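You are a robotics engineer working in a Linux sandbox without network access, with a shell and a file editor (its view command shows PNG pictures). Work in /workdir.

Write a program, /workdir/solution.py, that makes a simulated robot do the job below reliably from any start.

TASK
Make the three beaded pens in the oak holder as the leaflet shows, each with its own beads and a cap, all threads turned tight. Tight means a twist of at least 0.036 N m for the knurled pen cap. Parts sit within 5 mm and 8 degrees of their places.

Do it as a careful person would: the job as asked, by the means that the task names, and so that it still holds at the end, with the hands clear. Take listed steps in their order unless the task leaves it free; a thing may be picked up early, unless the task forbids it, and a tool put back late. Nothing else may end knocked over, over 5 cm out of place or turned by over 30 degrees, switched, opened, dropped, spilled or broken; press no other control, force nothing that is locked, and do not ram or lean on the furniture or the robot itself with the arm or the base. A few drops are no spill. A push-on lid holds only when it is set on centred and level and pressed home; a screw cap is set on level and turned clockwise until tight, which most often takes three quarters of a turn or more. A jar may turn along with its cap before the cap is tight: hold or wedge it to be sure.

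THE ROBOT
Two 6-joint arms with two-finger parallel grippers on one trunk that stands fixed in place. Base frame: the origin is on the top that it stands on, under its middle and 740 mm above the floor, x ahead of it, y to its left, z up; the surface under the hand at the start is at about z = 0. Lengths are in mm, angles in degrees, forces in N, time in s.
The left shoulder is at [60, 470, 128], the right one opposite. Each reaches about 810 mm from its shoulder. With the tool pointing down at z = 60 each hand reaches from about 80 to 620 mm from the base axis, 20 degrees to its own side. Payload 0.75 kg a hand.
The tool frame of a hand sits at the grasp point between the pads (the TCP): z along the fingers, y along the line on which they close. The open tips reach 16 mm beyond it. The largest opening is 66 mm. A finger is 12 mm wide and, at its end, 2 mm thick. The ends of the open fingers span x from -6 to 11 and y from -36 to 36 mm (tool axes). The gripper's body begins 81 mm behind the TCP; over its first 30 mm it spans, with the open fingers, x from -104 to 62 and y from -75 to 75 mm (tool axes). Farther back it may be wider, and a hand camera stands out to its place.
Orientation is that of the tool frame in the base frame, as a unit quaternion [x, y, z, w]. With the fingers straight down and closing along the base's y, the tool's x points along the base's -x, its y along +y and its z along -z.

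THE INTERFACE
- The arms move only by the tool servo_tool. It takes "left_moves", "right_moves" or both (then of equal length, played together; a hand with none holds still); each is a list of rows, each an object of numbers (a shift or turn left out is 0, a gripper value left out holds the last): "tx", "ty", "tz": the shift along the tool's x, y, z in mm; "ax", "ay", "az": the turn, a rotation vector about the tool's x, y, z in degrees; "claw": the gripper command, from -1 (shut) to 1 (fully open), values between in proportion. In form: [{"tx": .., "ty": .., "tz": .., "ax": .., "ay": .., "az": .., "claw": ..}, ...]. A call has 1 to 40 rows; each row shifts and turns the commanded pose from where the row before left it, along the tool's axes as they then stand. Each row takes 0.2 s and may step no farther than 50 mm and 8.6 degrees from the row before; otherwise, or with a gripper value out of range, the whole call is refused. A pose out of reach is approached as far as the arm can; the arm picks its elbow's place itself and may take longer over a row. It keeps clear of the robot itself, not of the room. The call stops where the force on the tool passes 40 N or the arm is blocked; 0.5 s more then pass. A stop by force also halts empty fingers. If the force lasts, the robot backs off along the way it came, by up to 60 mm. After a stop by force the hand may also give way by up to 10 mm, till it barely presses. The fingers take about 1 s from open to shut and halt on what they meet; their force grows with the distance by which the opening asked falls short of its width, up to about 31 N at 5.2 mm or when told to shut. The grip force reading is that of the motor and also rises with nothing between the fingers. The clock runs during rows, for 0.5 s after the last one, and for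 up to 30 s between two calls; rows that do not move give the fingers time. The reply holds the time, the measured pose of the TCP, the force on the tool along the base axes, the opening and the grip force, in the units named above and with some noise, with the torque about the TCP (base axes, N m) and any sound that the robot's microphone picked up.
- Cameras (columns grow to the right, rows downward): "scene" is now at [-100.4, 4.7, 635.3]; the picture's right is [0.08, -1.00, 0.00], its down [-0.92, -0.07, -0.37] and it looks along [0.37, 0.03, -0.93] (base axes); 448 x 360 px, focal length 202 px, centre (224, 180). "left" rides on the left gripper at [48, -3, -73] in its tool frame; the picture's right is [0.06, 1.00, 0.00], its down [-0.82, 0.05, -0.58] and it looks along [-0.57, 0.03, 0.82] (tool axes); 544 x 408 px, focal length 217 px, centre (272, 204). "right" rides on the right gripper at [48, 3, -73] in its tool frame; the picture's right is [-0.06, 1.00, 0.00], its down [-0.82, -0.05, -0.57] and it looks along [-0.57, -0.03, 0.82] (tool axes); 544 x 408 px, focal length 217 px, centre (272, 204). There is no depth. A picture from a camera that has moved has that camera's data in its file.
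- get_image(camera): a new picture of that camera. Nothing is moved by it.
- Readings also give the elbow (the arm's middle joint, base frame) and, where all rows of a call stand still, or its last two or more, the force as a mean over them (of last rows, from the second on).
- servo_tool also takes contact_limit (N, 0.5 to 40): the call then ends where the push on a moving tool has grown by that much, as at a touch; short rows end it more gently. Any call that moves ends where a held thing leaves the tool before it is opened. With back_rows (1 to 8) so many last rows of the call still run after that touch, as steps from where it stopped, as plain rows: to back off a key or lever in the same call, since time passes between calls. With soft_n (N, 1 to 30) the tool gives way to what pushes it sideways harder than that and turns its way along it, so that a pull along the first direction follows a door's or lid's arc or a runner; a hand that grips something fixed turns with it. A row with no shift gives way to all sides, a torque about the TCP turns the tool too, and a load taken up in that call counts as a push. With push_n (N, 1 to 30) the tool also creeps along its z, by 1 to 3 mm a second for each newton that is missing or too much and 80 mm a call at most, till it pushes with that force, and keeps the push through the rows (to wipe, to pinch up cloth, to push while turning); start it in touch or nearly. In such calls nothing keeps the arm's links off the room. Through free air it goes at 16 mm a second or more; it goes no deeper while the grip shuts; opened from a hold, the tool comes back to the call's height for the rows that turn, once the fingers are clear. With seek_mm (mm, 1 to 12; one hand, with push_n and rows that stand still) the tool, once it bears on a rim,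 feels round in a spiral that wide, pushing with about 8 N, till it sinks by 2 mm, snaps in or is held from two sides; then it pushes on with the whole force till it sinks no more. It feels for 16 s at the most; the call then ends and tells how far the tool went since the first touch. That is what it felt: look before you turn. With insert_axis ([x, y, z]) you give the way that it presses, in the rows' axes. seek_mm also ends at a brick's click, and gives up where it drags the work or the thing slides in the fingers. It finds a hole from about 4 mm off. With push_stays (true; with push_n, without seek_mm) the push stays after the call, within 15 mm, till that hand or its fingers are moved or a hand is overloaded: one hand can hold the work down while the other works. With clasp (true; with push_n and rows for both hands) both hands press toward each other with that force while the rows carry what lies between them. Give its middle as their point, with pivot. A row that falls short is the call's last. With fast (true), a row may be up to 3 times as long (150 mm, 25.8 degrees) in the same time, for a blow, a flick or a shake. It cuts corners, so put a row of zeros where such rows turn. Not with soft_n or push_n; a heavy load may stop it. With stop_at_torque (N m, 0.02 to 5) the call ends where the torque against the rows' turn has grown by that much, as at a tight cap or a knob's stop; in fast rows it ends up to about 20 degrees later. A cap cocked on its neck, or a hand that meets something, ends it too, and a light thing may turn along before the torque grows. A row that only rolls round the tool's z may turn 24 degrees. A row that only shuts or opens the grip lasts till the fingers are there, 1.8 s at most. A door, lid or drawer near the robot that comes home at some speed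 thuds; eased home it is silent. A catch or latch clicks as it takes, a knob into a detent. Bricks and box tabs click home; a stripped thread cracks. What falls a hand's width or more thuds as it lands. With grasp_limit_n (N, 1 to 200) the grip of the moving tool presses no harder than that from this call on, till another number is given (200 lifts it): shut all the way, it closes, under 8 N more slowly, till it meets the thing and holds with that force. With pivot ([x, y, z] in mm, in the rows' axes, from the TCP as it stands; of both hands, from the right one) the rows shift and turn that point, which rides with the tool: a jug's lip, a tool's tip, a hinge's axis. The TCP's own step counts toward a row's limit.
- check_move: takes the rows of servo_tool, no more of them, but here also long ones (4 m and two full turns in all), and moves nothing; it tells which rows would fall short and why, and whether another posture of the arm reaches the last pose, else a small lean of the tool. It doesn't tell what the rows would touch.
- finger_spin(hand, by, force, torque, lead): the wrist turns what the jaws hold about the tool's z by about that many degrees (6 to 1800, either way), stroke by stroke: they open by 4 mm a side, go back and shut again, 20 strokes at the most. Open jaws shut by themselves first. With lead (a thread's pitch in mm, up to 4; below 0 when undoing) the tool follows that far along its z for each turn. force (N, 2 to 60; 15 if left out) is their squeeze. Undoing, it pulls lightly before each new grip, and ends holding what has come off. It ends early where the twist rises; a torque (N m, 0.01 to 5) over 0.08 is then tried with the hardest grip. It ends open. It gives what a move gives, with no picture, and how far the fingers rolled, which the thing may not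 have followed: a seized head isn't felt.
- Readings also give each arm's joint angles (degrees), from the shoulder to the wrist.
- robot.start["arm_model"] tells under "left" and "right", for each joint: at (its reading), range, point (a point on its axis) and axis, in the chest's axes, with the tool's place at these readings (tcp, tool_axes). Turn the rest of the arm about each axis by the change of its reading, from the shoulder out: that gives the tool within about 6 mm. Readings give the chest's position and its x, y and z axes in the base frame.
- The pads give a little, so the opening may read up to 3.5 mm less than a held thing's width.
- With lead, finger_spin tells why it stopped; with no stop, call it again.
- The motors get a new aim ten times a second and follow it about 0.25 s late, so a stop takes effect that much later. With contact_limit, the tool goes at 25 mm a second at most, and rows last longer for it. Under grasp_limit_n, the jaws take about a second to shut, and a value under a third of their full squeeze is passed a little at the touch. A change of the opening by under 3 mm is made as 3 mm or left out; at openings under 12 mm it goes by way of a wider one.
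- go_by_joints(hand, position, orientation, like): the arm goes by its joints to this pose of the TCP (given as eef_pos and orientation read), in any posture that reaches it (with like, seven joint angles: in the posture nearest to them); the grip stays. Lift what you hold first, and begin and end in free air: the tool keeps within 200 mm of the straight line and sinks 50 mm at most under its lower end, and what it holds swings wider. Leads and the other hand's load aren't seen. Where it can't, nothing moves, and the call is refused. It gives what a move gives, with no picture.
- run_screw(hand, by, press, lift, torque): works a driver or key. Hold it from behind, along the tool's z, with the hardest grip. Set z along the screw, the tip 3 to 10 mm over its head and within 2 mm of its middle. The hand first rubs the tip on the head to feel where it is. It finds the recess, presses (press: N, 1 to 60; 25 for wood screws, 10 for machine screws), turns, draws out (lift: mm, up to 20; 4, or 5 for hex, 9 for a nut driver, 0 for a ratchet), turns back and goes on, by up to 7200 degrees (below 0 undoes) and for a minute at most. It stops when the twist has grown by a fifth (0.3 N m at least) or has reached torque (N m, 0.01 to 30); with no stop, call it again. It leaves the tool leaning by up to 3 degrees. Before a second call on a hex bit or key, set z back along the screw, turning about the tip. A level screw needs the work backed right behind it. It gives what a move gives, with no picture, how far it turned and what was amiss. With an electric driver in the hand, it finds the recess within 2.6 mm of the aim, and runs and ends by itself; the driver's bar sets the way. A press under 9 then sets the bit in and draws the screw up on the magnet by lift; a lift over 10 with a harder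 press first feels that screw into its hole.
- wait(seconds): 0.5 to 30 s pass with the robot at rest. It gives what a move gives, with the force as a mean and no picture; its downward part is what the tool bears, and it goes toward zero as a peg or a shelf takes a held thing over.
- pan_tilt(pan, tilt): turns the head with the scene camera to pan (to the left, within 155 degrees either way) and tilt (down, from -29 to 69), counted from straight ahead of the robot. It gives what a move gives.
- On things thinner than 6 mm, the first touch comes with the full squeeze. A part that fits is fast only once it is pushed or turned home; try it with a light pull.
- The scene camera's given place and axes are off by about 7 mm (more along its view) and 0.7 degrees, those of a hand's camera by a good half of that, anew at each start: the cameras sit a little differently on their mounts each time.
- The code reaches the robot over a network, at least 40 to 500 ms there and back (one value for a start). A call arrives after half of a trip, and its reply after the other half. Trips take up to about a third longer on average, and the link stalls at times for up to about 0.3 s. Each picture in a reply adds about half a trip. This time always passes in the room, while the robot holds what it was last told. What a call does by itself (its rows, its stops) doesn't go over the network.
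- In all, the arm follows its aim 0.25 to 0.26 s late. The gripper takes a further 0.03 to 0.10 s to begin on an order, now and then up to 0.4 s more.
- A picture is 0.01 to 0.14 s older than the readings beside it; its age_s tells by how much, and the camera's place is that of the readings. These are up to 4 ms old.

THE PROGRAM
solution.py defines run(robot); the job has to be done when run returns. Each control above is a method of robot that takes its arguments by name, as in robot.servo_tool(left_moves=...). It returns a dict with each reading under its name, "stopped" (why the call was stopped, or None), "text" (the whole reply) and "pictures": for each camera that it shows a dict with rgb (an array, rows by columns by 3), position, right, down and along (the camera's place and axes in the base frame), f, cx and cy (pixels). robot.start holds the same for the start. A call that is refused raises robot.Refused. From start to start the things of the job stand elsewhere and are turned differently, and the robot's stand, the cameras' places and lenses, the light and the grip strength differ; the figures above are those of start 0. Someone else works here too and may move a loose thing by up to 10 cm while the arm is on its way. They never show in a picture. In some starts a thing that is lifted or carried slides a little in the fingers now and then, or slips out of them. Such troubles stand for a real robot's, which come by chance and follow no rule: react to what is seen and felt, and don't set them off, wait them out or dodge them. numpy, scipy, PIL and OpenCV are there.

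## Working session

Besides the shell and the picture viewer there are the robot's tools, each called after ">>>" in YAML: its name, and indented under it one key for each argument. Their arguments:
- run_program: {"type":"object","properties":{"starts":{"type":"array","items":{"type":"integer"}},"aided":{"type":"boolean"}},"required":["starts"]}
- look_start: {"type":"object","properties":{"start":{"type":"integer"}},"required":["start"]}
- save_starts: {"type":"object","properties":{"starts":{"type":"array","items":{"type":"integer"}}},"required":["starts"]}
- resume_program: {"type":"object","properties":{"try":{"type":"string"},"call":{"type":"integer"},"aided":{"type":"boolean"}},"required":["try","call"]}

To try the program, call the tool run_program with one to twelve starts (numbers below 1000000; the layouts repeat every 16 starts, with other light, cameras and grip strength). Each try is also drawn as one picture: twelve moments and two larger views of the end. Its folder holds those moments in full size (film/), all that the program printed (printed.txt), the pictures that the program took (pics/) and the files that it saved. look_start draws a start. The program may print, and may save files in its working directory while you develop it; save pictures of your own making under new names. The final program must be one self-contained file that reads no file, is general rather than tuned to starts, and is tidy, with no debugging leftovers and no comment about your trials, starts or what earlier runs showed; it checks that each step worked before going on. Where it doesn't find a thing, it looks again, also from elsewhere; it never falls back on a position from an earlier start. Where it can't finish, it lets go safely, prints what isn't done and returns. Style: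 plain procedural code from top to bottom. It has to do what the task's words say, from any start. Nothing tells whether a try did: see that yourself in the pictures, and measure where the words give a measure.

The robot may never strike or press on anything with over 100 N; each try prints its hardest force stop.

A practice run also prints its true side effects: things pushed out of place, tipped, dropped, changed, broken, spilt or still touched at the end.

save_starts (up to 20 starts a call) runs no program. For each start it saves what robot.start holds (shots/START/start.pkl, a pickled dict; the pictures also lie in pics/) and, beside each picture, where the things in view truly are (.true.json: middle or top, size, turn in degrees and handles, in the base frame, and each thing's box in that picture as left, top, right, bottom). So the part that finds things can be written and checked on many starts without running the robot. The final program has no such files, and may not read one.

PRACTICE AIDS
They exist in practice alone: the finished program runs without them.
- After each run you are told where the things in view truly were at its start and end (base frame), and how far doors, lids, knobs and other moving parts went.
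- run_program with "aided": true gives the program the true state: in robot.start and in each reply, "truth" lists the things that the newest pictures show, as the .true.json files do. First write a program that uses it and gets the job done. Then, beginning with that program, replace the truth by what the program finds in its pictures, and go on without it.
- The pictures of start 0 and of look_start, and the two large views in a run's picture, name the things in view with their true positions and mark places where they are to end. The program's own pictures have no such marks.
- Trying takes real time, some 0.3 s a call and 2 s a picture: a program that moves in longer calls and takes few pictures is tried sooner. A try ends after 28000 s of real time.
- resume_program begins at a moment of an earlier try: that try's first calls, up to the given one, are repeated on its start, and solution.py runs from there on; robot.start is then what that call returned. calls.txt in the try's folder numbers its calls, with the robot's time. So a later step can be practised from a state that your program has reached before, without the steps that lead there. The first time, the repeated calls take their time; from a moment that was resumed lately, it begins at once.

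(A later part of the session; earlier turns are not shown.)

>>> run_program:
  starts: [60,70,61,113,115,116,118,119,120,121,124,127]
  aided: true

```text
start 60: the program ran to its end; ended at 2162 s after 1031 calls; force stops 0; side effects: none; picture: runs/045_start60/film.png
truly, at the start (base frame, mm): oak pen holder middle [327.0, 53.0, 23.0], turned -23.0 degrees; pink pen blank middle [386.0, 276.0, 82.0], turned -88.0 degrees; purple round bead middle [308.0, -86.0, 16.0], turned 43.0 degrees; white cube bead middle [494.0, -224.0, 8.0], turned 92.0 degrees; orange faceted bead middle [141.0, -302.0, 8.0], turned 165.0 degrees; teal pen blank middle [381.0, 396.0, 82.0], turned -88.0 degrees; yellow cube bead middle [382.0, -217.0, 16.0], turned -170.0 degrees; red faceted bead middle [214.0, -325.0, 8.0], turned -93.0 degrees; black round bead middle [530.0, -171.0, 8.0], turned -55.0 degrees; purple pen blank middle [384.0, 336.0, 82.0], turned -88.0 degrees; green faceted bead middle [167.0, -100.0, 8.0], turned 48.0 degrees; pink round bead middle [325.0, -185.0, 16.0], turned -85.0 degrees; blue cube bead middle [218.0, -89.0, 16.0], turned -56.0 degrees; knurled pen cap middle [217.0, 356.0, 16.0], turned -130.0 degrees; knurled pen cap middle [221.0, 409.0, 16.0], turned -56.0 degrees; brown round bead middle [345.0, -152.0, 16.0], turned -90.0 degrees
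truly, at the end (base frame, mm): oak pen holder middle [327.0, 53.0, 23.0], turned -23.0 degrees; pink pen blank middle [272.0, 76.0, 74.0], turned -93.0 degrees; purple round bead middle [272.0, 76.0, 98.0], turned 148.0 degrees; white cube bead middle [272.0, 76.0, 114.0], turned -18.0 degrees; orange faceted bead middle [272.0, 76.0, 130.0], turned 179.0 degrees; teal pen blank middle [327.0, 53.0, 74.0], turned 124.0 degrees; yellow cube bead middle [327.0, 53.0, 98.0], turned 64.0 degrees; red faceted bead middle [327.0, 53.0, 114.0], turned -119.0 degrees; black round bead middle [327.0, 53.0, 130.0], turned -176.0 degrees; purple pen blank middle [383.0, 30.0, 74.0], turned -133.0 degrees; green faceted bead middle [383.0, 30.0, 98.0], turned -129.0 degrees; pink round bead middle [383.0, 30.0, 114.0], turned 31.0 degrees; blue cube bead middle [383.0, 30.0, 130.0], turned -107.0 degrees; knurled pen cap middle [327.0, 53.0, 146.0], turned 105.0 degrees; knurled pen cap middle [383.0, 30.0, 146.0], turned -170.0 degrees; knurled pen cap middle [272.0, 76.0, 146.0], turned -150.0 degrees
All three pens are beaded, and their caps are tight.

start 70: the program ran to its end; ended at 2219 s after 1156 calls; force stops 0; side effects: none; picture: runs/045_start70/film.png
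truly, at the start (base frame, mm): oak pen holder middle [370.0, -7.0, 23.0], turned 61.0 degrees; pink pen blank middle [405.0, 170.0, 82.0], turned -90.0 degrees; purple round bead middle [431.0, -232.0, 16.0], turned -55.0 degrees; white cube bead middle [302.0, -212.0, 16.0], turned 147.0 degrees; orange faceted bead middle [172.0, -268.0, 8.0], turned -25.0 degrees; teal pen blank middle [405.0, 290.0, 82.0], turned -90.0 degrees; red faceted bead middle [194.0, -384.0, 9.0], turned -85.0 degrees; black round bead middle [464.0, -270.0, 16.0], turned 28.0 degrees; purple pen blank middle [405.0, 230.0, 82.0], turned -90.0 degrees; green faceted bead middle [184.0, -220.0, 8.0], turned 94.0 degrees; blue cube bead middle [385.0, -151.0, 8.0], turned -34.0 degrees; knurled pen cap middle [246.0, 306.0, 16.0], turned 118.0 degrees; knurled pen cap middle [211.0, 348.0, 8.0], turned 74.0 degrees; pen blank board middle [345.0, 230.0, 23.0], turned -90.0 degrees; brown round bead middle [345.0, -252.0, 16.0], turned -90.0 degrees; bead board middle [345.0, -280.0, 7.0], turned -90.0 degrees
truly, at the end (base frame, mm): oak pen holder middle [371.0, -9.0, 23.0], turned 61.0 degrees; pink pen blank middle [342.0, -60.0, 74.0], turned 87.0 degrees; teal pen blank middle [371.0, -8.0, 74.0], turned -15.0 degrees; yellow cube bead middle [371.0, -8.0, 98.0], turned -17.0 degrees; red faceted bead middle [371.0, -7.0, 114.0], turned -59.0 degrees; black round bead middle [371.0, -7.0, 130.0], turned -45.0 degrees; green faceted bead middle [400.0, 44.0, 98.0], turned 92.0 degrees; pink round bead middle [400.0, 43.0, 114.0], turned 91.0 degrees; blue cube bead middle [400.0, 44.0, 130.0], turned -64.0 degrees; knurled pen cap middle [371.0, -6.0, 146.0], turned -57.0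 degrees; knurled pen cap middle [400.0, 43.0, 146.0], turned 71.0 degrees; yellow tie-dyed t-shirt middle [306.0, 521.0, 34.0], its own corners (two of the hem, then the upper outer ends) [[386.0, 529.0, 2.0], [314.0, 518.0, 1.0], [257.0, 619.0, 1.0], [361.0, 445.0, 1.0]], the middle of its top edge [218.0, 545.0, 8.0], 20% lying open; brown round bead middle [282.0, -328.0, 17.0], turned 162.0 degrees; brown round bead middle [377.0, -325.0, 17.0], turned -106.0 degrees; brown round bead middle [342.0, -269.0, 17.0], turned -71.0 degrees; bead board middle [345.0, -287.0, 7.0], turned -91.0 degrees
the right hand has no way to [ 193. -382.    6.]
the right hand has no way to [ 193. -382.    6.]
no pink part was found
All three pens are beaded, and their caps are tight.

start 61: the program ran to its end; ended at 2853 s after 1416 calls; force stops 0; side effects: none; picture: runs/045_start61/film.png
truly, at the start (base frame, mm): oak pen holder middle [383.0, 60.0, 23.0], turned -36.0 degrees; pink pen blank middle [405.0, 220.0, 82.0], turned -90.0 degrees; purple round bead middle [448.0, -83.0, 9.0], turned 18.0 degrees; orange faceted bead middle [177.0, -347.0, 8.0], turned -53.0 degrees; teal pen blank middle [405.0, 340.0, 82.0], turned -90.0 degrees; yellow cube bead middle [338.0, -107.0, 8.0], turned -7.0 degrees; red faceted bead middle [178.0, -307.0, 8.0], turned -166.0 degrees; black round bead middle [364.0, -262.0, 16.0], turned -118.0 degrees; purple pen blank middle [405.0, 280.0, 82.0], turned -90.0 degrees; green faceted bead middle [235.0, -360.0, 8.0], turned -153.0 degrees; pink round bead middle [397.0, -375.0, 8.0], turned -81.0 degrees; blue cube bead middle [461.0, -275.0, 16.0], turned 140.0 degrees; knurled pen cap middle [220.0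, 204.0, 16.0], turned 123.0 degrees; knurled pen cap middle [250.0, 290.0, 16.0], turned -71.0 degrees; brown round bead middle [345.0, -203.0, 16.0], turned -90.0 degrees; bead board middle [345.0, -230.0, 7.0], turned -90.0 degrees
truly, at the end (base frame, mm): oak pen holder middle [383.0, 60.0, 23.0], turned -36.0 degrees; pink pen blank middle [334.0, 95.0, 74.0], turned 44.0 degrees; yellow cube bead middle [383.0, 60.0, 98.0], turned -149.0 degrees; red faceted bead middle [384.0, 60.0, 114.0], turned -96.0 degrees; black round bead middle [383.0, 60.0, 130.0], turned -81.0 degrees; green faceted bead middle [431.0, 24.0, 98.0], turned -21.0 degrees; pink round bead middle [432.0, 24.0, 114.0], turned -114.0 degrees; blue cube bead middle [431.0, 24.0, 130.0], turned -123.0 degrees; knurled pen cap middle [383.0, 60.0, 146.0], turned 60.0 degrees; knurled pen cap middle [431.0, 24.0, 146.0], turned 154.0 degrees; yellow tie-dyed t-shirt middle [306.0, 571.0, 34.0], its own corners (two of the hem, then the upper outer ends) [[386.0, 579.0, 2.0], [314.0, 568.0, 1.0], [257.0, 669.0, 1.0], [361.0, 495.0, 1.0]], the middle of its top edge [218.0, 595.0, 8.0], 20% lying open; pen blank board middle [344.0, 281.0, 23.0], turned -90.0 degrees; brown round bead middle [275.0, -258.0, 16.0], turned -90.0 degrees; brown round bead middle [415.0, -258.0, 16.0], turned -90.0 degrees; bead board middle [345.0, -230.0, 7.0], turned -90.0 degrees; brown round bead middle [345.0, -203.0, 16.0], turned -90.0 degrees
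no green part was found
the left hand has no proper hold of its part
the left hand has no proper hold of its part
All three pens are beaded, and their caps are tight.

start 113: the program ran to its end; ended at 2259 s after 1158 calls; force stops 0; side effects: none; picture: runs/045_start113/film.png
truly, at the start (base frame, mm): oak pen holder middle [346.0, 15.0, 23.0], turned 55.0 degrees; pink pen blank middle [375.0, 210.0, 82.0], turned -94.0 degrees; purple round bead middle [263.0, -190.0, 16.0], turned 166.0 degrees; white cube bead middle [429.0, -154.0, 16.0], turned -153.0 degrees; orange faceted bead middle [130.0, -335.0, 8.0], turned -58.0 degrees; teal pen blank middle [383.0, 329.0, 82.0], turned -94.0 degrees; yellow cube bead middle [414.0, -241.0, 16.0], turned -12.0 degrees; red faceted bead middle [198.0, -307.0, 16.0], turned -158.0 degrees; black round bead middle [367.0, -127.0, 16.0], turned -100.0 degrees; purple pen blank middle [379.0, 270.0, 82.0], turned -94.0 degrees; green faceted bead middle [174.0, -383.0, 8.0], turned -176.0 degrees; pink round bead middle [283.0, -281.0, 16.0], turned 62.0 degrees; blue cube bead middle [415.0, -281.0, 16.0], turned 12.0 degrees; knurled pen cap middle [197.0, 250.0, 16.0], turned -50.0 degrees; pen blank board middle [319.0, 273.0, 23.0], turned -94.0 degrees; brown round bead middle [301.0, -203.0, 16.0], turned -89.0 degrees
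truly, at the end (base frame, mm): oak pen holder middle [346.0, 13.0, 23.0], turned 55.0 degrees; pink pen blank middle [311.0, -35.0, 74.0], turned 27.0 degrees; teal pen blank middle [347.0, 13.0, 74.0], turned -111.0 degrees; yellow cube bead middle [347.0, 13.0, 98.0], turned -42.0 degrees; red faceted bead middle [347.0, 13.0, 114.0], turned -96.0 degrees; black round bead middle [347.0, 13.0, 130.0], turned 155.0 degrees; purple pen blank middle [382.0, 62.0, 74.0], turned 117.0 degrees; green faceted bead middle [382.0, 62.0, 98.0], turned -146.0 degrees; pink round bead middle [383.0, 61.0, 114.0], turned -124.0 degrees; blue cube bead middle [383.0, 61.0, 130.0], turned 7.0 degrees; knurled pen cap middle [347.0, 12.0, 146.0], turned -72.0 degrees; knurled pen cap middle [383.0, 61.0, 146.0], turned -16.0 degrees; yellow tie-dyed t-shirt middle [256.0, 571.0, 34.0], its own corners (two of the hem, then the upper outer ends) [[335.0, 579.0, 2.0], [264.0, 568.0, 1.0], [207.0, 669.0, 1.0], [310.0, 495.0, 1.0]], the middle of its top edge [168.0, 595.0, 8.0], 20% lying open; pen blank board middle [319.0, 274.0, 23.0], turned -94.0 degrees; brown round bead middle [371.0, -257.0, 16.0], turned -89.0 degrees; bead board middle [301.0, -231.0, 7.0], turned -89.0 degrees
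All three pens are beaded, and their caps are tight.

start 115: the program ran to its end; ended at 2218 s after 1128 calls; force stops 0; side effects: none; picture: runs/045_start115/film.png
truly, at the start (base frame, mm): oak pen holder middle [321.0, 45.0, 23.0], turned 169.0 degrees; pink pen blank middle [360.0, 243.0, 82.0], turned -84.0 degrees; purple round bead middle [242.0, -133.0, 16.0], turned -162.0 degrees; white cube bead middle [248.0, -314.0, 16.0], turned 16.0 degrees; teal pen blank middle [347.0, 362.0, 82.0], turned -84.0 degrees; yellow cube bead middle [411.0, -264.0, 16.0], turned 22.0 degrees; black round bead middle [377.0, -121.0, 16.0], turned -15.0 degrees; purple pen blank middle [354.0, 303.0, 82.0], turned -84.0 degrees; pink round bead middle [296.0, -349.0, 8.0], turned 165.0 degrees; blue cube bead middle [392.0, -208.0, 16.0], turned 12.0 degrees; knurled pen cap middle [200.0, 325.0, 16.0], turned -137.0 degrees; knurled pen cap middle [199.0, 212.0, 16.0], turned -149.0 degrees; brown round bead middle [279.0, -184.0, 16.0], turned -84.0 degrees; brown round bead middle [355.0, -231.0, 16.0], turned -84.0 degrees; bead board middle [282.0, -211.0, 7.0], turned -84.0 degrees; brown round bead middle [215.0, -246.0, 16.0], turned -84.0 degrees
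truly, at the end (base frame, mm): oak pen holder middle [321.0, 48.0, 23.0], turned 170.0 degrees; pink pen blank middle [381.0, 37.0, 74.0], turned -108.0 degrees; purple round bead middle [381.0, 38.0, 98.0], turned -34.0 degrees; white cube bead middle [381.0, 37.0, 114.0], turned 122.0 degrees; orange faceted bead middle [381.0, 38.0, 130.0], turned 178.0 degrees; teal pen blank middle [321.0, 48.0, 74.0], turned -94.0 degrees; yellow cube bead middle [320.0, 48.0, 98.0], turned 45.0 degrees; red faceted bead middle [320.0, 48.0, 114.0], turned 73.0 degrees; black round bead middle [319.0, 48.0, 130.0], turned -152.0 degrees; green faceted bead middle [263.0, 57.0, 98.0], turned -75.0 degrees; pink round bead middle [263.0, 57.0, 114.0], turned -33.0 degrees; blue cube bead middle [263.0, 57.0, 130.0], turned -81.0 degrees; knurled pen cap middle [319.0, 49.0, 146.0], turned 105.0 degrees; knurled pen cap middle [263.0, 57.0, 146.0], turned -106.0 degrees; yellow tie-dyed t-shirt middle [256.0, 571.0, 34.0], its own corners (two of the hem, then the upper outer ends) [[335.0, 579.0, 2.0], [264.0, 568.0, 1.0], [207.0, 669.0, 1.0], [310.0, 495.0, 1.0]], the middle of its top edge [168.0, 595.0, 8.0], 20% lying open; pen blank board middle [294.0, 296.0, 23.0], turned -84.0 degrees
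the left arm was stopped: out of reach
All three pens are beaded, and their caps are tight.

start 116: the program ran to its end; ended at 2194 s after 1147 calls; force stops 0; side effects: none; picture: runs/045_start116/film.png
truly, at the start (base frame, mm): oak pen holder middle [380.0, 20.0, 23.0], turned 155.0 degrees; pink pen blank middle [422.0, 208.0, 82.0], turned -88.0 degrees; purple round bead middle [407.0, -222.0, 16.0], turned -78.0 degrees; orange faceted bead middle [233.0, -278.0, 16.0], turned 1.0 degrees; teal pen blank middle [418.0, 328.0, 82.0], turned -88.0 degrees; yellow cube bead middle [456.0, -174.0, 16.0], turned -64.0 degrees; black round bead middle [505.0, -141.0, 8.0], turned 76.0 degrees; purple pen blank middle [420.0, 268.0, 82.0], turned -88.0 degrees; pink round bead middle [315.0, -314.0, 16.0], turned 46.0 degrees; knurled pen cap middle [255.0, 305.0, 16.0], turned 176.0 degrees; brown round bead middle [345.0, -203.0, 16.0], turned -90.0 degrees; bead board middle [345.0, -230.0, 7.0], turned -90.0 degrees; brown round bead middle [275.0, -258.0, 16.0], turned -90.0 degrees; pen blank board middle [360.0, 265.0, 23.0], turned -88.0 degrees; brown round bead middle [415.0, -258.0, 16.0], turned -90.0 degrees; beaded pen leaflet middle [618.0, 4.0, 133.0], turned -89.0 degrees
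truly, at the end (base frame, mm): oak pen holder middle [381.0, 21.0, 23.0], turned 154.0 degrees; pink pen blank middle [435.0, -5.0, 74.0], turned 69.0 degrees; purple round bead middle [435.0, -5.0, 98.0], turned -36.0 degrees; white cube bead middle [435.0, -5.0, 114.0], turned 66.0 degrees; orange faceted bead middle [435.0, -5.0, 130.0], turned 148.0 degrees; teal pen blank middle [381.0, 21.0, 74.0], turned -75.0 degrees; yellow cube bead middle [381.0, 21.0, 98.0], turned 166.0 degrees; red faceted bead middle [381.0, 21.0, 114.0], turned 15.0 degrees; black round bead middle [381.0, 21.0, 130.0], turned -32.0 degrees; green faceted bead middle [328.0, 45.0, 98.0], turned 112.0 degrees; pink round bead middle [328.0, 45.0, 114.0], turned -36.0 degrees; blue cube bead middle [328.0, 45.0, 130.0], turned -122.0 degrees; knurled pen cap middle [435.0, -5.0, 146.0], turned 167.0 degrees; knurled pen cap middle [328.0, 45.0, 146.0], turned 59.0 degrees; knurled pen cap middle [381.0, 21.0, 146.0], turned 161.0 degrees; yellow tie-dyed t-shirt middle [306.0, 571.0, 34.0], its own corners (two of the hem, then the upper outer ends) [[386.0, 579.0, 2.0], [314.0, 568.0, 1.0], [257.0, 669.0, 1.0], [361.0, 495.0, 1.0]], the middle of its top edge [218.0, 595.0, 8.0], 20% lying open
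All three pens are beaded, and their caps are tight.

start 118: the program ran to its end; ended at 2685 s after 1331 calls; force stops 0; side effects: none; picture: runs/045_start118/film.png
truly, at the start (base frame, mm): oak pen holder middle [370.0, -7.0, 23.0], turned 61.0 degrees; pink pen blank middle [405.0, 170.0, 82.0], turned -90.0 degrees; purple round bead middle [431.0, -232.0, 16.0], turned -55.0 degrees; white cube bead middle [302.0, -212.0, 16.0], turned 147.0 degrees; teal pen blank middle [405.0, 290.0, 82.0], turned -90.0 degrees; black round bead middle [464.0, -270.0, 16.0], turned 28.0 degrees; purple pen blank middle [405.0, 230.0, 82.0], turned -90.0 degrees; green faceted bead middle [184.0, -220.0, 8.0], turned 94.0 degrees; blue cube bead middle [385.0, -151.0, 8.0], turned -34.0 degrees; knurled pen cap middle [246.0, 306.0, 16.0], turned 118.0 degrees; brown round bead middle [345.0, -252.0, 16.0], turned -90.0 degrees; bead board middle [345.0, -280.0, 7.0], turned -90.0 degrees; brown round bead middle [415.0, -307.0, 16.0], turned -90.0 degrees; brown round bead middle [275.0, -307.0, 16.0], turned -90.0 degrees; pen blank board middle [345.0, 230.0, 23.0], turned -90.0 degrees; beaded pen leaflet middle [603.0, -83.0, 133.0], turned -89.0 degrees
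truly, at the end (base frame, mm): oak pen holder middle [371.0, -8.0, 23.0], turned 62.0 degrees; pink pen blank middle [343.0, -61.0, 74.0], turned -130.0 degrees; teal pen blank middle [371.0, -8.0, 74.0], turned -125.0 degrees; yellow cube bead middle [371.0, -8.0, 98.0], turned -47.0 degrees; red faceted bead middle [372.0, -8.0, 114.0], turned -23.0 degrees; black round bead middle [372.0, -8.0, 130.0], turned 139.0 degrees; green faceted bead middle [400.0, 44.0, 98.0], turned 138.0 degrees; pink round bead middle [401.0, 43.0, 114.0], turned -125.0 degrees; blue cube bead middle [401.0, 43.0, 130.0], turned -13.0 degrees; knurled pen cap middle [402.0, 44.0, 146.0], turned -53.0 degrees; knurled pen cap middle [371.0, -8.0, 146.0], turned 170.0 degrees; yellow tie-dyed t-shirt middle [306.0, 521.0, 34.0], its own corners (two of the hem, then the upper outer ends) [[386.0, 529.0, 2.0], [314.0, 518.0, 1.0], [257.0, 619.0, 1.0], [361.0, 445.0, 1.0]], the middle of its top edge [218.0, 545.0, 8.0], 20% lying open; brown round bead middle [288.0, -315.0, 16.0], turned -120.0 degrees; brown round bead middle [393.0, -303.0, 16.0], turned -86.0 degrees; bead board middle [321.0, -280.0, 7.0], turned -86.0 degrees; brown round bead middle [309.0, -233.0, 16.0], turned -163.0 degrees
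the right hand has no way to [ 193. -382.    8.]
the right hand has no way to [ 193. -382.    8.]
the right hand does not get to its place
no pink part was found
the left hand has no proper hold of its part
All three pens are beaded, and their caps are tight.

start 119: the program ran to its end; ended at 2037 s after 1125 calls; force stops 0; side effects: none; picture: runs/045_start119/film.png
truly, at the start (base frame, mm): oak pen holder middle [314.0, -65.0, 23.0], turned -160.0 degrees; pink pen blank middle [426.0, 136.0, 82.0], turned -92.0 degrees; purple round bead middle [437.0, -156.0, 8.0], turned -58.0 degrees; white cube bead middle [387.0, -188.0, 16.0], turned -24.0 degrees; orange faceted bead middle [158.0, -277.0, 8.0], turned 135.0 degrees; teal pen blank middle [430.0, 256.0, 82.0], turned -92.0 degrees; yellow cube bead middle [495.0, -361.0, 8.0], turned 74.0 degrees; black round bead middle [469.0, -266.0, 16.0], turned -173.0 degrees; purple pen blank middle [428.0, 196.0, 82.0], turned -92.0 degrees; green faceted bead middle [268.0, -433.0, 8.0], turned -63.0 degrees; pink round bead middle [161.0, -187.0, 8.0], turned 19.0 degrees; blue cube bead middle [311.0, -236.0, 16.0], turned 174.0 degrees; knurled pen cap middle [241.0, 156.0, 16.0], turned -106.0 degrees; knurled pen cap middle [282.0, 164.0, 16.0], turned -141.0 degrees; knurled pen cap middle [241.0, 281.0, 16.0], turned 69.0 degrees; brown round bead middle [345.0, -253.0, 16.0], turned -90.0 degrees
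truly, at the end (base frame, mm): oak pen holder middle [313.0, -67.0, 23.0], turned -161.0 degrees; pink pen blank middle [370.0, -47.0, 74.0], turned 146.0 degrees; purple round bead middle [371.0, -48.0, 98.0], turned 154.0 degrees; white cube bead middle [371.0, -48.0, 114.0], turned 28.0 degrees; orange faceted bead middle [371.0, -48.0, 130.0], turned -127.0 degrees; teal pen blank middle [313.0, -67.0, 74.0], turned -112.0 degrees; yellow cube bead middle [312.0, -67.0, 98.0], turned 17.0 degrees; red faceted bead middle [313.0, -66.0, 114.0], turned 78.0 degrees; black round bead middle [313.0, -66.0, 130.0], turned -156.0 degrees; purple pen blank middle [256.0, -87.0, 74.0], turned 104.0 degrees; green faceted bead middle [257.0, -88.0, 98.0], turned 119.0 degrees; pink round bead middle [257.0, -88.0, 114.0], turned -107.0 degrees; blue cube bead middle [257.0, -89.0, 130.0], turned 91.0 degrees; knurled pen cap middle [313.0, -67.0, 146.0], turned 32.0 degrees; knurled pen cap middle [371.0, -49.0, 146.0], turned -134.0 degrees; knurled pen cap middle [257.0, -89.0, 146.0], turned 170.0 degrees
All three pens are beaded, and their caps are tight.

start 120: the program ran to its end; ended at 2143 s after 1163 calls; force stops 0; side effects: none; picture: runs/045_start120/film.png
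truly, at the start (base frame, mm): oak pen holder middle [283.0, 47.0, 23.0], turned -174.0 degrees; pink pen blank middle [408.0, 272.0, 82.0], turned -93.0 degrees; purple round bead middle [374.0, -353.0, 9.0], turned -143.0 degrees; white cube bead middle [390.0, -254.0, 16.0], turned -7.0 degrees; teal pen blank middle [415.0, 392.0, 82.0], turned -93.0 degrees; yellow cube bead middle [306.0, -176.0, 16.0], turned 166.0 degrees; black round bead middle [458.0, -147.0, 16.0], turned -2.0 degrees; purple pen blank middle [412.0, 332.0, 82.0], turned -93.0 degrees; pink round bead middle [416.0, -110.0, 16.0], turned -131.0 degrees; blue cube bead middle [322.0, -312.0, 8.0], turned -90.0 degrees; knurled pen cap middle [208.0, 396.0, 8.0], turned 19.0 degrees; knurled pen cap middle [263.0, 260.0, 16.0], turned 10.0 degrees; brown round bead middle [345.0, -152.0, 16.0], turned -90.0 degrees; bead board middle [345.0, -180.0, 7.0], turned -90.0 degrees; brown round bead middle [275.0, -207.0, 16.0], turned -90.0 degrees; brown round bead middle [415.0, -207.0, 16.0], turned -90.0 degrees
truly, at the end (base frame, mm): oak pen holder middle [283.0, 47.0, 23.0], turned -173.0 degrees; purple round bead middle [341.0, 53.0, 98.0], turned -9.0 degrees; white cube bead middle [340.0, 53.0, 114.0], turned -114.0 degrees; orange faceted bead middle [340.0, 53.0, 130.0], turned -26.0 degrees; teal pen blank middle [283.0, 47.0, 74.0], turned -122.0 degrees; yellow cube bead middle [284.0, 47.0, 98.0], turned -20.0 degrees; red faceted bead middle [284.0, 47.0, 114.0], turned -80.0 degrees; black round bead middle [284.0, 47.0, 130.0], turned -87.0 degrees; purple pen blank middle [223.0, 40.0, 74.0], turned 67.0 degrees; green faceted bead middle [223.0, 40.0, 98.0],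 turned 26.0 degrees; pink round bead middle [223.0, 40.0, 114.0], turned -139.0 degrees; blue cube bead middle [223.0, 40.0, 130.0], turned -30.0 degrees; knurled pen cap middle [340.0, 53.0, 146.0], turned -91.0 degrees; knurled pen cap middle [223.0, 40.0, 146.0], turned 127.0 degrees; knurled pen cap middle [284.0, 47.0, 146.0], turned -100.0 degrees; pen blank board middle [351.0, 336.0, 23.0], turned -93.0 degrees
the right hand has no proper hold of its part
All three pens are beaded, and their caps are tight.

start 121: the program ran to its end; ended at 2156 s after 1119 calls; force stops 0; side effects: none; picture: runs/045_start121/film.png
truly, at the start (base frame, mm): oak pen holder middle [283.0, -85.0, 23.0], turned 26.0 degrees; pink pen blank middle [405.0, 120.0, 82.0], turned -90.0 degrees; purple round bead middle [343.0, -436.0, 16.0], turned -73.0 degrees; white cube bead middle [379.0, -392.0, 16.0], turned 64.0 degrees; orange faceted bead middle [185.0, -452.0, 8.0], turned -21.0 degrees; teal pen blank middle [405.0, 240.0, 82.0], turned -90.0 degrees; yellow cube bead middle [312.0, -294.0, 16.0], turned 175.0 degrees; red faceted bead middle [246.0, -399.0, 16.0], turned -13.0 degrees; purple pen blank middle [405.0, 180.0, 82.0], turned -90.0 degrees; green faceted bead middle [281.0, -473.0, 8.0], turned 164.0 degrees; pink round bead middle [471.0, -233.0, 16.0], turned -32.0 degrees; blue cube bead middle [499.0, -368.0, 8.0], turned -101.0 degrees; yellow tie-dyed t-shirt middle [306.0, 471.0, 34.0], its own corners (two of the hem, then the upper outer ends) [[385.0, 479.0, 2.0], [314.0, 468.0, 1.0], [257.0, 569.0, 1.0], [360.0, 395.0, 1.0]], the middle of its top edge [218.0, 495.0, 8.0], 20% lying open; brown round bead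 middle [345.0, -302.0, 16.0], turned -90.0 degrees; brown round bead middle [275.0, -357.0, 16.0], turned -90.0 degrees; bead board middle [345.0, -330.0, 7.0], turned -90.0 degrees
truly, at the end (base frame, mm): oak pen holder middle [281.0, -87.0, 23.0], turned 26.0 degrees; pink pen blank middle [229.0, -113.0, 74.0], turned 17.0 degrees; purple round bead middle [229.0, -113.0, 98.0], turned -61.0 degrees; white cube bead middle [229.0, -113.0, 114.0], turned 38.0 degrees; orange faceted bead middle [230.0, -113.0, 130.0], turned -25.0 degrees; teal pen blank middle [282.0, -87.0, 74.0], turned 115.0 degrees; yellow cube bead middle [283.0, -86.0, 98.0], turned 51.0 degrees; red faceted bead middle [283.0, -86.0, 114.0], turned 80.0 degrees; black round bead middle [284.0, -86.0, 130.0], turned -12.0 degrees; purple pen blank middle [336.0, -61.0, 74.0], turned 138.0 degrees; green faceted bead middle [336.0, -61.0, 98.0], turned -12.0 degrees; pink round bead middle [336.0, -61.0, 114.0], turned -42.0 degrees; blue cube bead middle [337.0, -61.0, 130.0], turned -12.0 degrees; knurled pen cap middle [337.0, -61.0, 146.0], turned 90.0 degrees; knurled pen cap middle [284.0, -86.0, 146.0], turned -117.0 degrees; yellow tie-dyed t-shirt middle [306.0, 471.0, 34.0], its own corners (two of the hem, then the upper outer ends) [[385.0, 479.0, 2.0], [314.0, 468.0, 1.0], [257.0, 569.0, 1.0], [360.0, 395.0, 1.0]], the middle of its top edge [218.0, 495.0, 8.0], 20% lying open
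the left hand gets no view of [294. 564.  12.]
no yellow part was found
the right arm was stopped: out of reach
the right arm was stopped: out of reach
All three pens are beaded, and their caps are tight.

start 124: the program ran to its end; ended at 2336 s after 1146 calls; force stops 0; side effects: none; picture: runs/045_start124/film.png
truly, at the start (base frame, mm): oak pen holder middle [327.0, 53.0, 23.0], turned -23.0 degrees; pink pen blank middle [386.0, 276.0, 82.0], turned -88.0 degrees; purple round bead middle [308.0, -86.0, 16.0], turned 43.0 degrees; white cube bead middle [494.0, -224.0, 8.0], turned 92.0 degrees; orange faceted bead middle [141.0, -302.0, 8.0], turned 165.0 degrees; teal pen blank middle [381.0, 396.0, 82.0], turned -88.0 degrees; yellow cube bead middle [382.0, -217.0, 16.0], turned -170.0 degrees; red faceted bead middle [214.0, -325.0, 8.0], turned -93.0 degrees; black round bead middle [530.0, -172.0, 8.0], turned -55.0 degrees; purple pen blank middle [384.0, 336.0, 82.0], turned -88.0 degrees; green faceted bead middle [167.0, -100.0, 8.0], turned 48.0 degrees; pink round bead middle [325.0, -185.0, 16.0], turned -85.0 degrees; blue cube bead middle [218.0, -89.0, 16.0], turned -56.0 degrees; knurled pen cap middle [240.0, 485.0, 8.0], turned -152.0 degrees; brown round bead middle [345.0, -152.0, 16.0], turned -90.0 degrees; bead board middle [345.0, -180.0, 7.0], turned -90.0 degrees
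truly, at the end (base frame, mm): oak pen holder middle [328.0, 53.0, 23.0], turned -23.0 degrees; pink pen blank middle [273.0, 77.0, 74.0], turned -82.0 degrees; purple round bead middle [273.0, 76.0, 98.0], turned 149.0 degrees; white cube bead middle [272.0, 76.0, 114.0], turned 82.0 degrees; orange faceted bead middle [272.0, 77.0, 130.0], turned 141.0 degrees; teal pen blank middle [328.0, 53.0, 74.0], turned 154.0 degrees; yellow cube bead middle [328.0, 53.0, 98.0], turned 56.0 degrees; red faceted bead middle [328.0, 53.0, 114.0], turned -126.0 degrees; black round bead middle [328.0, 53.0, 130.0], turned 178.0 degrees; purple pen blank middle [382.0, 30.0, 74.0], turned -124.0 degrees; green faceted bead middle [382.0, 30.0, 98.0], turned -137.0 degrees; pink round bead middle [382.0, 30.0, 114.0], turned -107.0 degrees; blue cube bead middle [381.0, 30.0, 130.0], turned -39.0 degrees; knurled pen cap middle [382.0, 30.0, 146.0], turned -163.0 degrees; knurled pen cap middle [328.0, 53.0, 146.0], turned 151.0 degrees; knurled pen cap middle [272.0, 77.0, 146.0], turned -150.0 degrees
the orange part is no longer there
no cap part was found
All three pens are beaded, and their caps are tight.

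start 127: the program ran to its end; ended at 2178 s after 1141 calls; force stops 0; side effects: none; picture: runs/045_start127/film.png
truly, at the start (base frame, mm): oak pen holder middle [403.0, 31.0, 23.0], turned -10.0 degrees; pink pen blank middle [405.0, 270.0, 82.0], turned -90.0 degrees; purple round bead middle [310.0, -225.0, 16.0], turned -57.0 degrees; white cube bead middle [470.0, -187.0, 16.0], turned -129.0 degrees; orange faceted bead middle [192.0, -139.0, 9.0], turned 103.0 degrees; teal pen blank middle [405.0, 390.0, 82.0], turned -90.0 degrees; red faceted bead middle [159.0, -328.0, 8.0], turned -36.0 degrees; black round bead middle [506.0, -93.0, 8.0], turned 80.0 degrees; purple pen blank middle [405.0, 330.0, 82.0], turned -90.0 degrees; green faceted bead middle [274.0, -323.0, 8.0], turned -35.0 degrees; pink round bead middle [258.0, -76.0, 16.0], turned 179.0 degrees; blue cube bead middle [307.0, -83.0, 16.0], turned -109.0 degrees; knurled pen cap middle [230.0, 375.0, 16.0], turned -51.0 degrees; knurled pen cap middle [259.0, 423.0, 16.0], turned 116.0 degrees; brown round bead middle [345.0, -152.0, 16.0], turned -90.0 degrees; brown round bead middle [275.0, -207.0, 16.0], turned -90.0 degrees
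truly, at the end (base frame, mm): oak pen holder middle [403.0, 32.0, 23.0], turned -10.0 degrees; pink pen blank middle [344.0, 41.0, 74.0], turned 81.0 degrees; purple round bead middle [344.0, 41.0, 98.0], turned 131.0 degrees; white cube bead middle [344.0, 40.0, 114.0], turned -91.0 degrees; orange faceted bead middle [344.0, 40.0, 130.0], turned 136.0 degrees; teal pen blank middle [404.0, 32.0, 74.0], turned -147.0 degrees; yellow cube bead middle [404.0, 32.0, 98.0], turned -102.0 degrees; red faceted bead middle [403.0, 32.0, 114.0], turned 137.0 degrees; black round bead middle [403.0, 32.0, 130.0], turned 153.0 degrees; purple pen blank middle [462.0, 22.0, 74.0], turned 77.0 degrees; green faceted bead middle [462.0, 22.0, 98.0], turned 164.0 degrees; pink round bead middle [462.0, 22.0, 114.0], turned -92.0 degrees; blue cube bead middle [462.0, 22.0, 130.0], turned -73.0 degrees; knurled pen cap middle [344.0, 40.0, 146.0], turned 12.0 degrees; knurled pen cap middle [462.0, 22.0, 146.0], turned 68.0 degrees; knurled pen cap middle [404.0, 32.0, 146.0], turned -126.0 degrees
All three pens are beaded, and their caps are tight.
```

```bash
cd /workdir && ls && ls runs | tail -30 && cat runs/045_start70/out.txt | head -150
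```

```text
an1.py
an2.py
an3.py
an4.py
an5.py
an6.py
build.py
crop.py
d.py
dev.py
devlib.py
ds.py
e1.py
e2.py
ed.py
exp.py
exp2.py
exp_full.py
exp_head.py
kin.py
lib0.py
lib1.py
mkexp.py
mock.py
mont.py
off.py
out.txt
pics
runs
shots
solution.py
src
start0
t1.py
t10.py
t11.py
t12.py
t13.py
t14.py
t15.py
t16.py
t17.py
t18.py
t19.py
t2.py
t20.py
t21.py
t22.py
t23.py
t24.py
t25.py
t26.py
t27.py
t28.py
t29.py
t3.py
t30.py
t31.py
t32.py
t33.py
t34.py
t35.py
t36.py
t37.py
t38.py
t39.py
t4.py
t40.py
t41.py
t42.py
t43.py
t44.py
t45.py
t46.py
t47.py
t48.py
t49.py
t5.py
t50.py
t6.py
t60.py
t61.py
t62.py
t63.py
t64.py
t65.py
t66.py
t67.py
t68.py
t7.py
t70.py
t71.py
t72.py
t73.py
t74.py
t75.py
t76.py
t77.py
t8.py
t9.py
tab.py
tmp
v.py
vis0.py
043_start109
043_start110
043_start111
043_start26
043_start96
043_start98
044_start60
044_start61
044_start62
044_start63
044_start64
044_start65
044_start66
044_start67
044_start68
044_start69
044_start70
044_start74
045_start113
045_start115
045_start116
045_start118
045_start119
045_start120
045_start121
045_start124
045_start127
045_start60
045_start61
045_start70
  10.0 scene holder [372. -21.  60.] [('oak pen holder', [370.0, -7.0, 23.0], 61.0, 0)]
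  90.8 adjust [371.09  -5.31  61.  ] 0.5 124.39 [-1.68 -0.08  0.28  2.87  1.03 -1.4 ] [ 0.01 -1.06  0.04] [ 45.33  -2.94 -65.39] [-1.01 -0.01 -0.34] [-0.56 -0.21  0.88  1.22 -0.9   2.88] [-0.03  1.05  0.32] [ 45.94   4.24 -70.1 ] [-1.08 -0.03 -0.68]
 165.1 find holder [ 0.07 -0.13 -0.03] 76.0
 165.1 board left 0.51 [341.25 230.     8.  ] 0.0 []
 165.1 board right 0.69 [ 343.75 -278.75    8.  ] 0.0 []
 165.1 pen pink
 165.1    peaks [(0.64, 355.0, 528.0), (0.61, 402.0, 170.0)]
 165.1    ('err', array([ -3.61,  -1.69, -82.  ]), 0)
 165.1 pen teal
 165.1    peaks [(0.65, 402.0, 290.0), (0.53, 385.0, 505.0), (0.37, 325.0, 470.0), (0.35, 278.0, 490.0)]
 165.1    ('err', array([ -3.62,  -1.69, -82.  ]), 0)
 165.1 pen purple
 165.1    peaks [(0.81, 402.0, 230.0), (0.48, 370.0, 530.0), (0.47, 300.0, 488.0)]
 165.1    ('err', array([ -3.61,  -1.69, -82.  ]), 0)
 165.1 found purple
 165.1    peaks [(0.9, 431.0, -231.0), (0.64, 400.0, 228.0), (0.64, 364.0, 565.0), (0.34, 368.0, 524.0), (0.34, 302.0, 508.0)]
 165.1 found pink
 165.1    peaks [(0.94, 454.0, -325.0), (0.5, 350.0, 550.0), (0.49, 400.0, 170.0), (0.27, 354.0, 525.0)]
 165.1 found black
 165.1    peaks [(0.58, 462.0, -271.0), (0.38, 109.0, -548.0), (0.34, 402.0, 131.0), (0.31, 80.0, 404.0), (0.31, 109.0, 385.0)]
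 165.1 found brown
 165.1    peaks [(0.87, 345.0, -251.0), (0.85, 415.0, -306.0), (0.83, 274.0, -306.0), (0.3, 258.0, 505.0), (0.29, 371.0, -14.0)]
 165.1 found white
 165.1    peaks [(0.86, 301.0, -209.0), (0.51, 174.0, 300.0), (0.47, 209.0, 346.0), (0.42, 238.0, 306.0), (0.39, 414.0, 275.0)]
 165.1 found yellow
 165.1    peaks [(0.88, 482.0, -391.0), (0.33, 244.0, 494.0)]
 165.1 found blue
 165.1    peaks [(0.92, 384.0, -150.0)]
 165.1 found orange
 165.1    peaks [(0.84, 171.0, -265.0), (0.34, 371.0, -14.0), (0.32, 391.0, 530.0), (0.31, 311.0, 479.0), (0.29, 342.0, -61.0)]
 165.1 found red
 165.1    peaks [(0.92, 194.0, -380.0), (0.34, 244.0, 512.0), (0.31, 351.0, 536.0), (0.26, 324.0, 505.0)]
 165.1 found green
 165.1    peaks [(0.9, 184.0, -219.0)]
 165.1 found cap
 165.1    peaks [(0.88, 301.0, -210.0), (0.62, 239.0, 305.0), (0.57, 174.0, 298.0), (0.51, 210.0, 346.0), (0.47, 414.0, 145.0)]
 195.2    rod terms [0.85 0.92 0.29]
 195.2 look at pen pink [  1.9   1.9 149.9] 2.06 [0.91] ('err', array([-1.71,  0.21, -1.1 ]), 0)
 200.1 arrive 1 [ 0.59 -0.84  1.46]
 201.6 grip pen 9.7 height 1.89
 207.3 find holder [-0.23  0.12  0.02] 79.0
 215.2 arrive 3 [ 0.57 -0.62  0.8 ]
 216.6 insert [ 0.88 -0.12  2.92]
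 217.9 insert [ 1.25 -0.24  2.53]
 226.4    rod terms [0.7  0.79 0.24]
 226.4 PEN IN pink [ -0.2   0.5 143. ] 1.73
 242.5    rod terms [0.93 0.64 0.27]
 242.5 look at pen teal [ -1.    2.2 149.1] 1.85 [0.79] ('err', array([-4.62,  0.51, -1.9 ]), 0)
 247.7 arrive 1 [0.32 0.27 0.5 ]
 249.1 grip pen 9.5 height 0.4
 263.5 find holder [0.13 0.25 0.02] 79.0
 269.2 arrive 2 [-0.25 -0.15  0.32]
 270.7 insert [-0.57  0.68  2.43]
 271.7 insert [-0.61  0.37  1.96]
 291.1    rod terms [0.81 0.76 0.26]
 291.1 PEN IN teal [  0.3  -0.3 142.6] 1.83
 298.1    rod terms [0.75 0.64 0.32]
 298.1 look at pen purple [ -0.7   2.1 148. ] 1.71 [0.91] ('err', array([-4.31,  0.41, -3.  ]), 0)
 303.2 arrive 1 [0.26 0.45 0.83]
 304.7 grip pen 9.7 height 0.53
 317.7 find holder [-0.1  -0.02 -0.03] 79.0
 338.0 arrive 3 [ 0.18  0.29 -1.28]
 339.6 insert [ 0.36  0.92 -0.01]
 340.6 insert [0.39 0.85 2.06]
 349.2    rod terms [0.74 0.72 0.22]
 349.2 PEN IN purple [ -0.6  -1.4 141.1] 1.68
 365.3 examine purple [ 431.25 -231.65   12.8 ] clear 0.84 colour 1.0 [-0.03  0.08  1.  ] 0.63 [0. 0. 1.] ('err', array([-0.83, -1.34, -3.2 ]), 0)
 365.3    on right board -3.2
 367.1 hover [ 0.  -0.7  0. ] 0.9 1.0 grip [  0. 350.  29.]
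 369.2 arrive 1 [-0.06  1.03  0.63]
 370.7 grip round 16.8 height 0.71
 381.4    rod terms [0.55 0.79 0.25]
 381.4 rod [  0.    0.3 141.1] 1.6
 381.4    in hand -0.2 2.07
 381.4    roll 1.21 -4.0
 395.2 arrive 7 [-0.44  0.07  0.52]
 396.4    dip 8 6.99 [ 0.83 -0.02 -6.99]
 397.7    dip 12 11.37 [  0.22   0.54 -11.37]
 398.9    dip 16 14.96 [  0.5    0.61 -14.96]
 400.1    dip 20 19.95 [  0.69   0.87 -19.95]
 400.1 peck purple yaw 11.45 lean 28.91 centre 135.99
 400.1      truth [('pink pen blank', [341.0, -59.0, 74.0], 169.0, 1)] ('err', array([ 0.54, -0.32,  0.99]), 4)
 408.7 THREADED purple 0.93 1.0 [ 0.5  0.9 98. ] ('err', array([ 0.27, -0.34,  0.  ]), 1)
 418.5 examine yellow [ 484.6  -392.35    5.4 ] clear 0.99 colour 1.0 [0. 0. 1.] 0.61 [0. 0. 1.] ('err', array([-1.47, -1.04, -2.6 ]), 0)
 418.5    on table -2.6
 422.5 hover [-0.1 -0.3  0. ] 0.98 1.0 grip [  0.  291.6  29. ]
 426.6 arrive 2 [-0.14  0.29 -0.41]
 428.0 grip cube 15.1 height -0.92
 445.9    rod terms [0.67 0.68 0.12]
 445.9 rod [  0.7  -0.5 141.9] 1.47
 445.9    in hand -1.5 1.39
 454.0 arrive 4 [ 0.25  0.34 -0.59]
 455.4    dip 8 7.18 [ 0.55  0.5  -7.18]
 456.6    dip 12 12.78 [  0.55   0.6  -12.78]
 457.9    dip 16 17.38 [  0.33   0.51 -17.38]
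 457.9 peck yellow yaw 99.26 lean 29.36 centre 139.38
 457.9      truth [('teal pen blank', [370.0, -7.0, 74.0], 11.0, 0)] ('err', array([0.47, 0.53, 0.38]), 2)
 466.6 THREADED yellow 0.82 1.0 [ 0.6 -0.8 98. ] ('err', array([-0.52, -0.57,  0.  ]), 0)
 477.1 examine green [ 182.75 -218.55    7.2 ] clear 0.94 colour 1.0 [-0.03  0.08  1.  ] 0.63 [0. 0. 1.] ('err', array([-2.33, -0.26, -0.8 ]), 180)
 477.1    on table -0.8
 485.6 hover [0.6 0.6 0. ] 0.72 0.78 grip [  0.  331.8  29. ]
 487.7 arrive 1 [-0.72  0.49  0.55]
 489.1 grip faceted 16.2 height 0.56
 499.2    rod terms [0.7  0.57 0.1 ]
 499.2 rod [  1.8  -2.6 141.5] 1.37
 499.2    in hand 0.3 1.88
 509.0 arrive 5 [ 0.02 -0.24  0.49]
 510.3    dip 8 10.12 [  0.18  -1.57 -10.12]
 511.5    dip 12 13.0 [ -0.41   0.01 -13.  ]
 512.8    dip 16 19.21 [ -0.53  -0.71 -19.21]
 512.8 peck green yaw 30.57 lean 28.66 centre 137.05
 512.8      truth [('purple pen blank', [399.0, 45.0, 74.0], -79.0, 1)] ('err', array([-0.15, -1.02,  0.05]), 177)
 521.2 THREADED green 0.82 0.96 [ 1.7 -2.1 98. ] ('err', array([ 0.69, -0.41,  0.  ]), 179)
 531.1 examine white [ 302.05 -210.45   15.8 ] clear 1.19 colour 1.0 [0. 0. 1.] 0.65 [0. 0. 1.] ('err', array([-1.03, -0.15, -0.2 ]), 0)
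 531.1    on right board -0.2
 533.1 hover [0.1 0.  0. ] 1.17 1.0 grip [  0.  328.2  29. ]
 537.0 arrive 2 [0.02 0.25 0.39]
 538.5 grip cube 15.1 height 0.1
 549.1    rod terms [0.6  0.86 0.29]
 549.1 top bead [ 0.7  0.9 98. ] 0.91 1.0 rod [  0.7   0.3 141.9] 1.75 ('err', array([ 0.47,  0.06, 67.9 ]), 1)
 549.1    in hand -0.3 0.87
 562.6 arrive 7 [0.46 0.23 0.82]
 563.8    dip 8 6.09 [ 1.54  1.15 -6.09]
 565.1    dip 12 11.9 [  1.81   0.77 -11.9 ]
 566.3    dip 16 14.96 [  1.6    1.36 -14.96]
 567.6    dip 20 19.27 [  1.99   1.11 -19.27]
 567.6 peck white yaw 1.54 lean 28.84 centre 137.54
 567.6      truth [('pink pen blank', [342.0, -59.0, 74.0], 170.0, 1)] ('err', array([ 0.67, -1.03, -0.46]), 2)
 575.6 THREADED white 1.13 1.0 [  1.4   0.2 114. ] ('err', array([ 0.17, -1.04,  0.  ]), 1)
 587.2 examine red [ 192.95 -382.5     6.4 ] clear 0.82 colour 1.0 [0.48 0.66 0.57] 0.0 [0.99 0.11 0.  ] ('err', array([-2.12, -0.21, -2.6 ]), 90)
 587.2 TROUBLE in choose the right hand has no way to [ 193. -382.    6.]
 587.2 TROUBLE in choose the right hand has no way to [ 193. -382.    6.]
 587.2 lying [ 192.95 -382.5     6.8 ] 0.82 [-0.11  0.99  0.  ] 0.0 ('err', array([-2.12, -0.21, -2.2 ]), 90)
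 587.2    on table -1.2
 592.4 hover [-0.4  0.1  0. ] 0.98 1.0 grip [  1.9 186.4  29. ]
 594.5 arrive 1 [0.83 0.39 0.91]
 596.0 grip rough 18.5 height 0.43
 606.0 arrive 2 [0.81 1.04 0.77]
 613.3 examine red [ 405.  -365.5   15.2] clear 0.96 colour 1.0 [0.71 0.49 0.5 ] -0.01 [-0.32  0.95  0.  ] ('err', array([-2.07, -1.19, -1.8 ]), 90)
 626.2 lying [ 404.9 -365.4   14.2] 0.94 [ 0.32 -0.95  0.  ] 0.22 ('err', array([-2.17, -1.09, -2.8 ]), 90)
 626.2    on right board -1.8
 634.5 hover [ 0.1 -0.1  0. ] 0.89 1.0 grip [  3.57 -71.2   38.  ]
 636.6 arrive 1 [0.21 0.5  0.07]
 638.1 grip faceted 18.7 height -0.33
 648.1 arrive 1 [-0.69  1.35 -0.32]
 660.5 examine red [ 403.2 -364.2   14.2] clear 1.0 colour 1.0 [0. 0. 1.] 0.65 [0. 0. 1.] ('err', array([-1.87, -0.89, -1.8 ]), 180)
 660.5    on right board -1.8
 662.5 hover [0.2 0.  0. ] 1.05 1.0 grip [  0.  303.6  29. ]
 664.6 arrive 1 [-0.23  0.56  0.17]
 666.1 grip faceted 16.2 height 0.06
```

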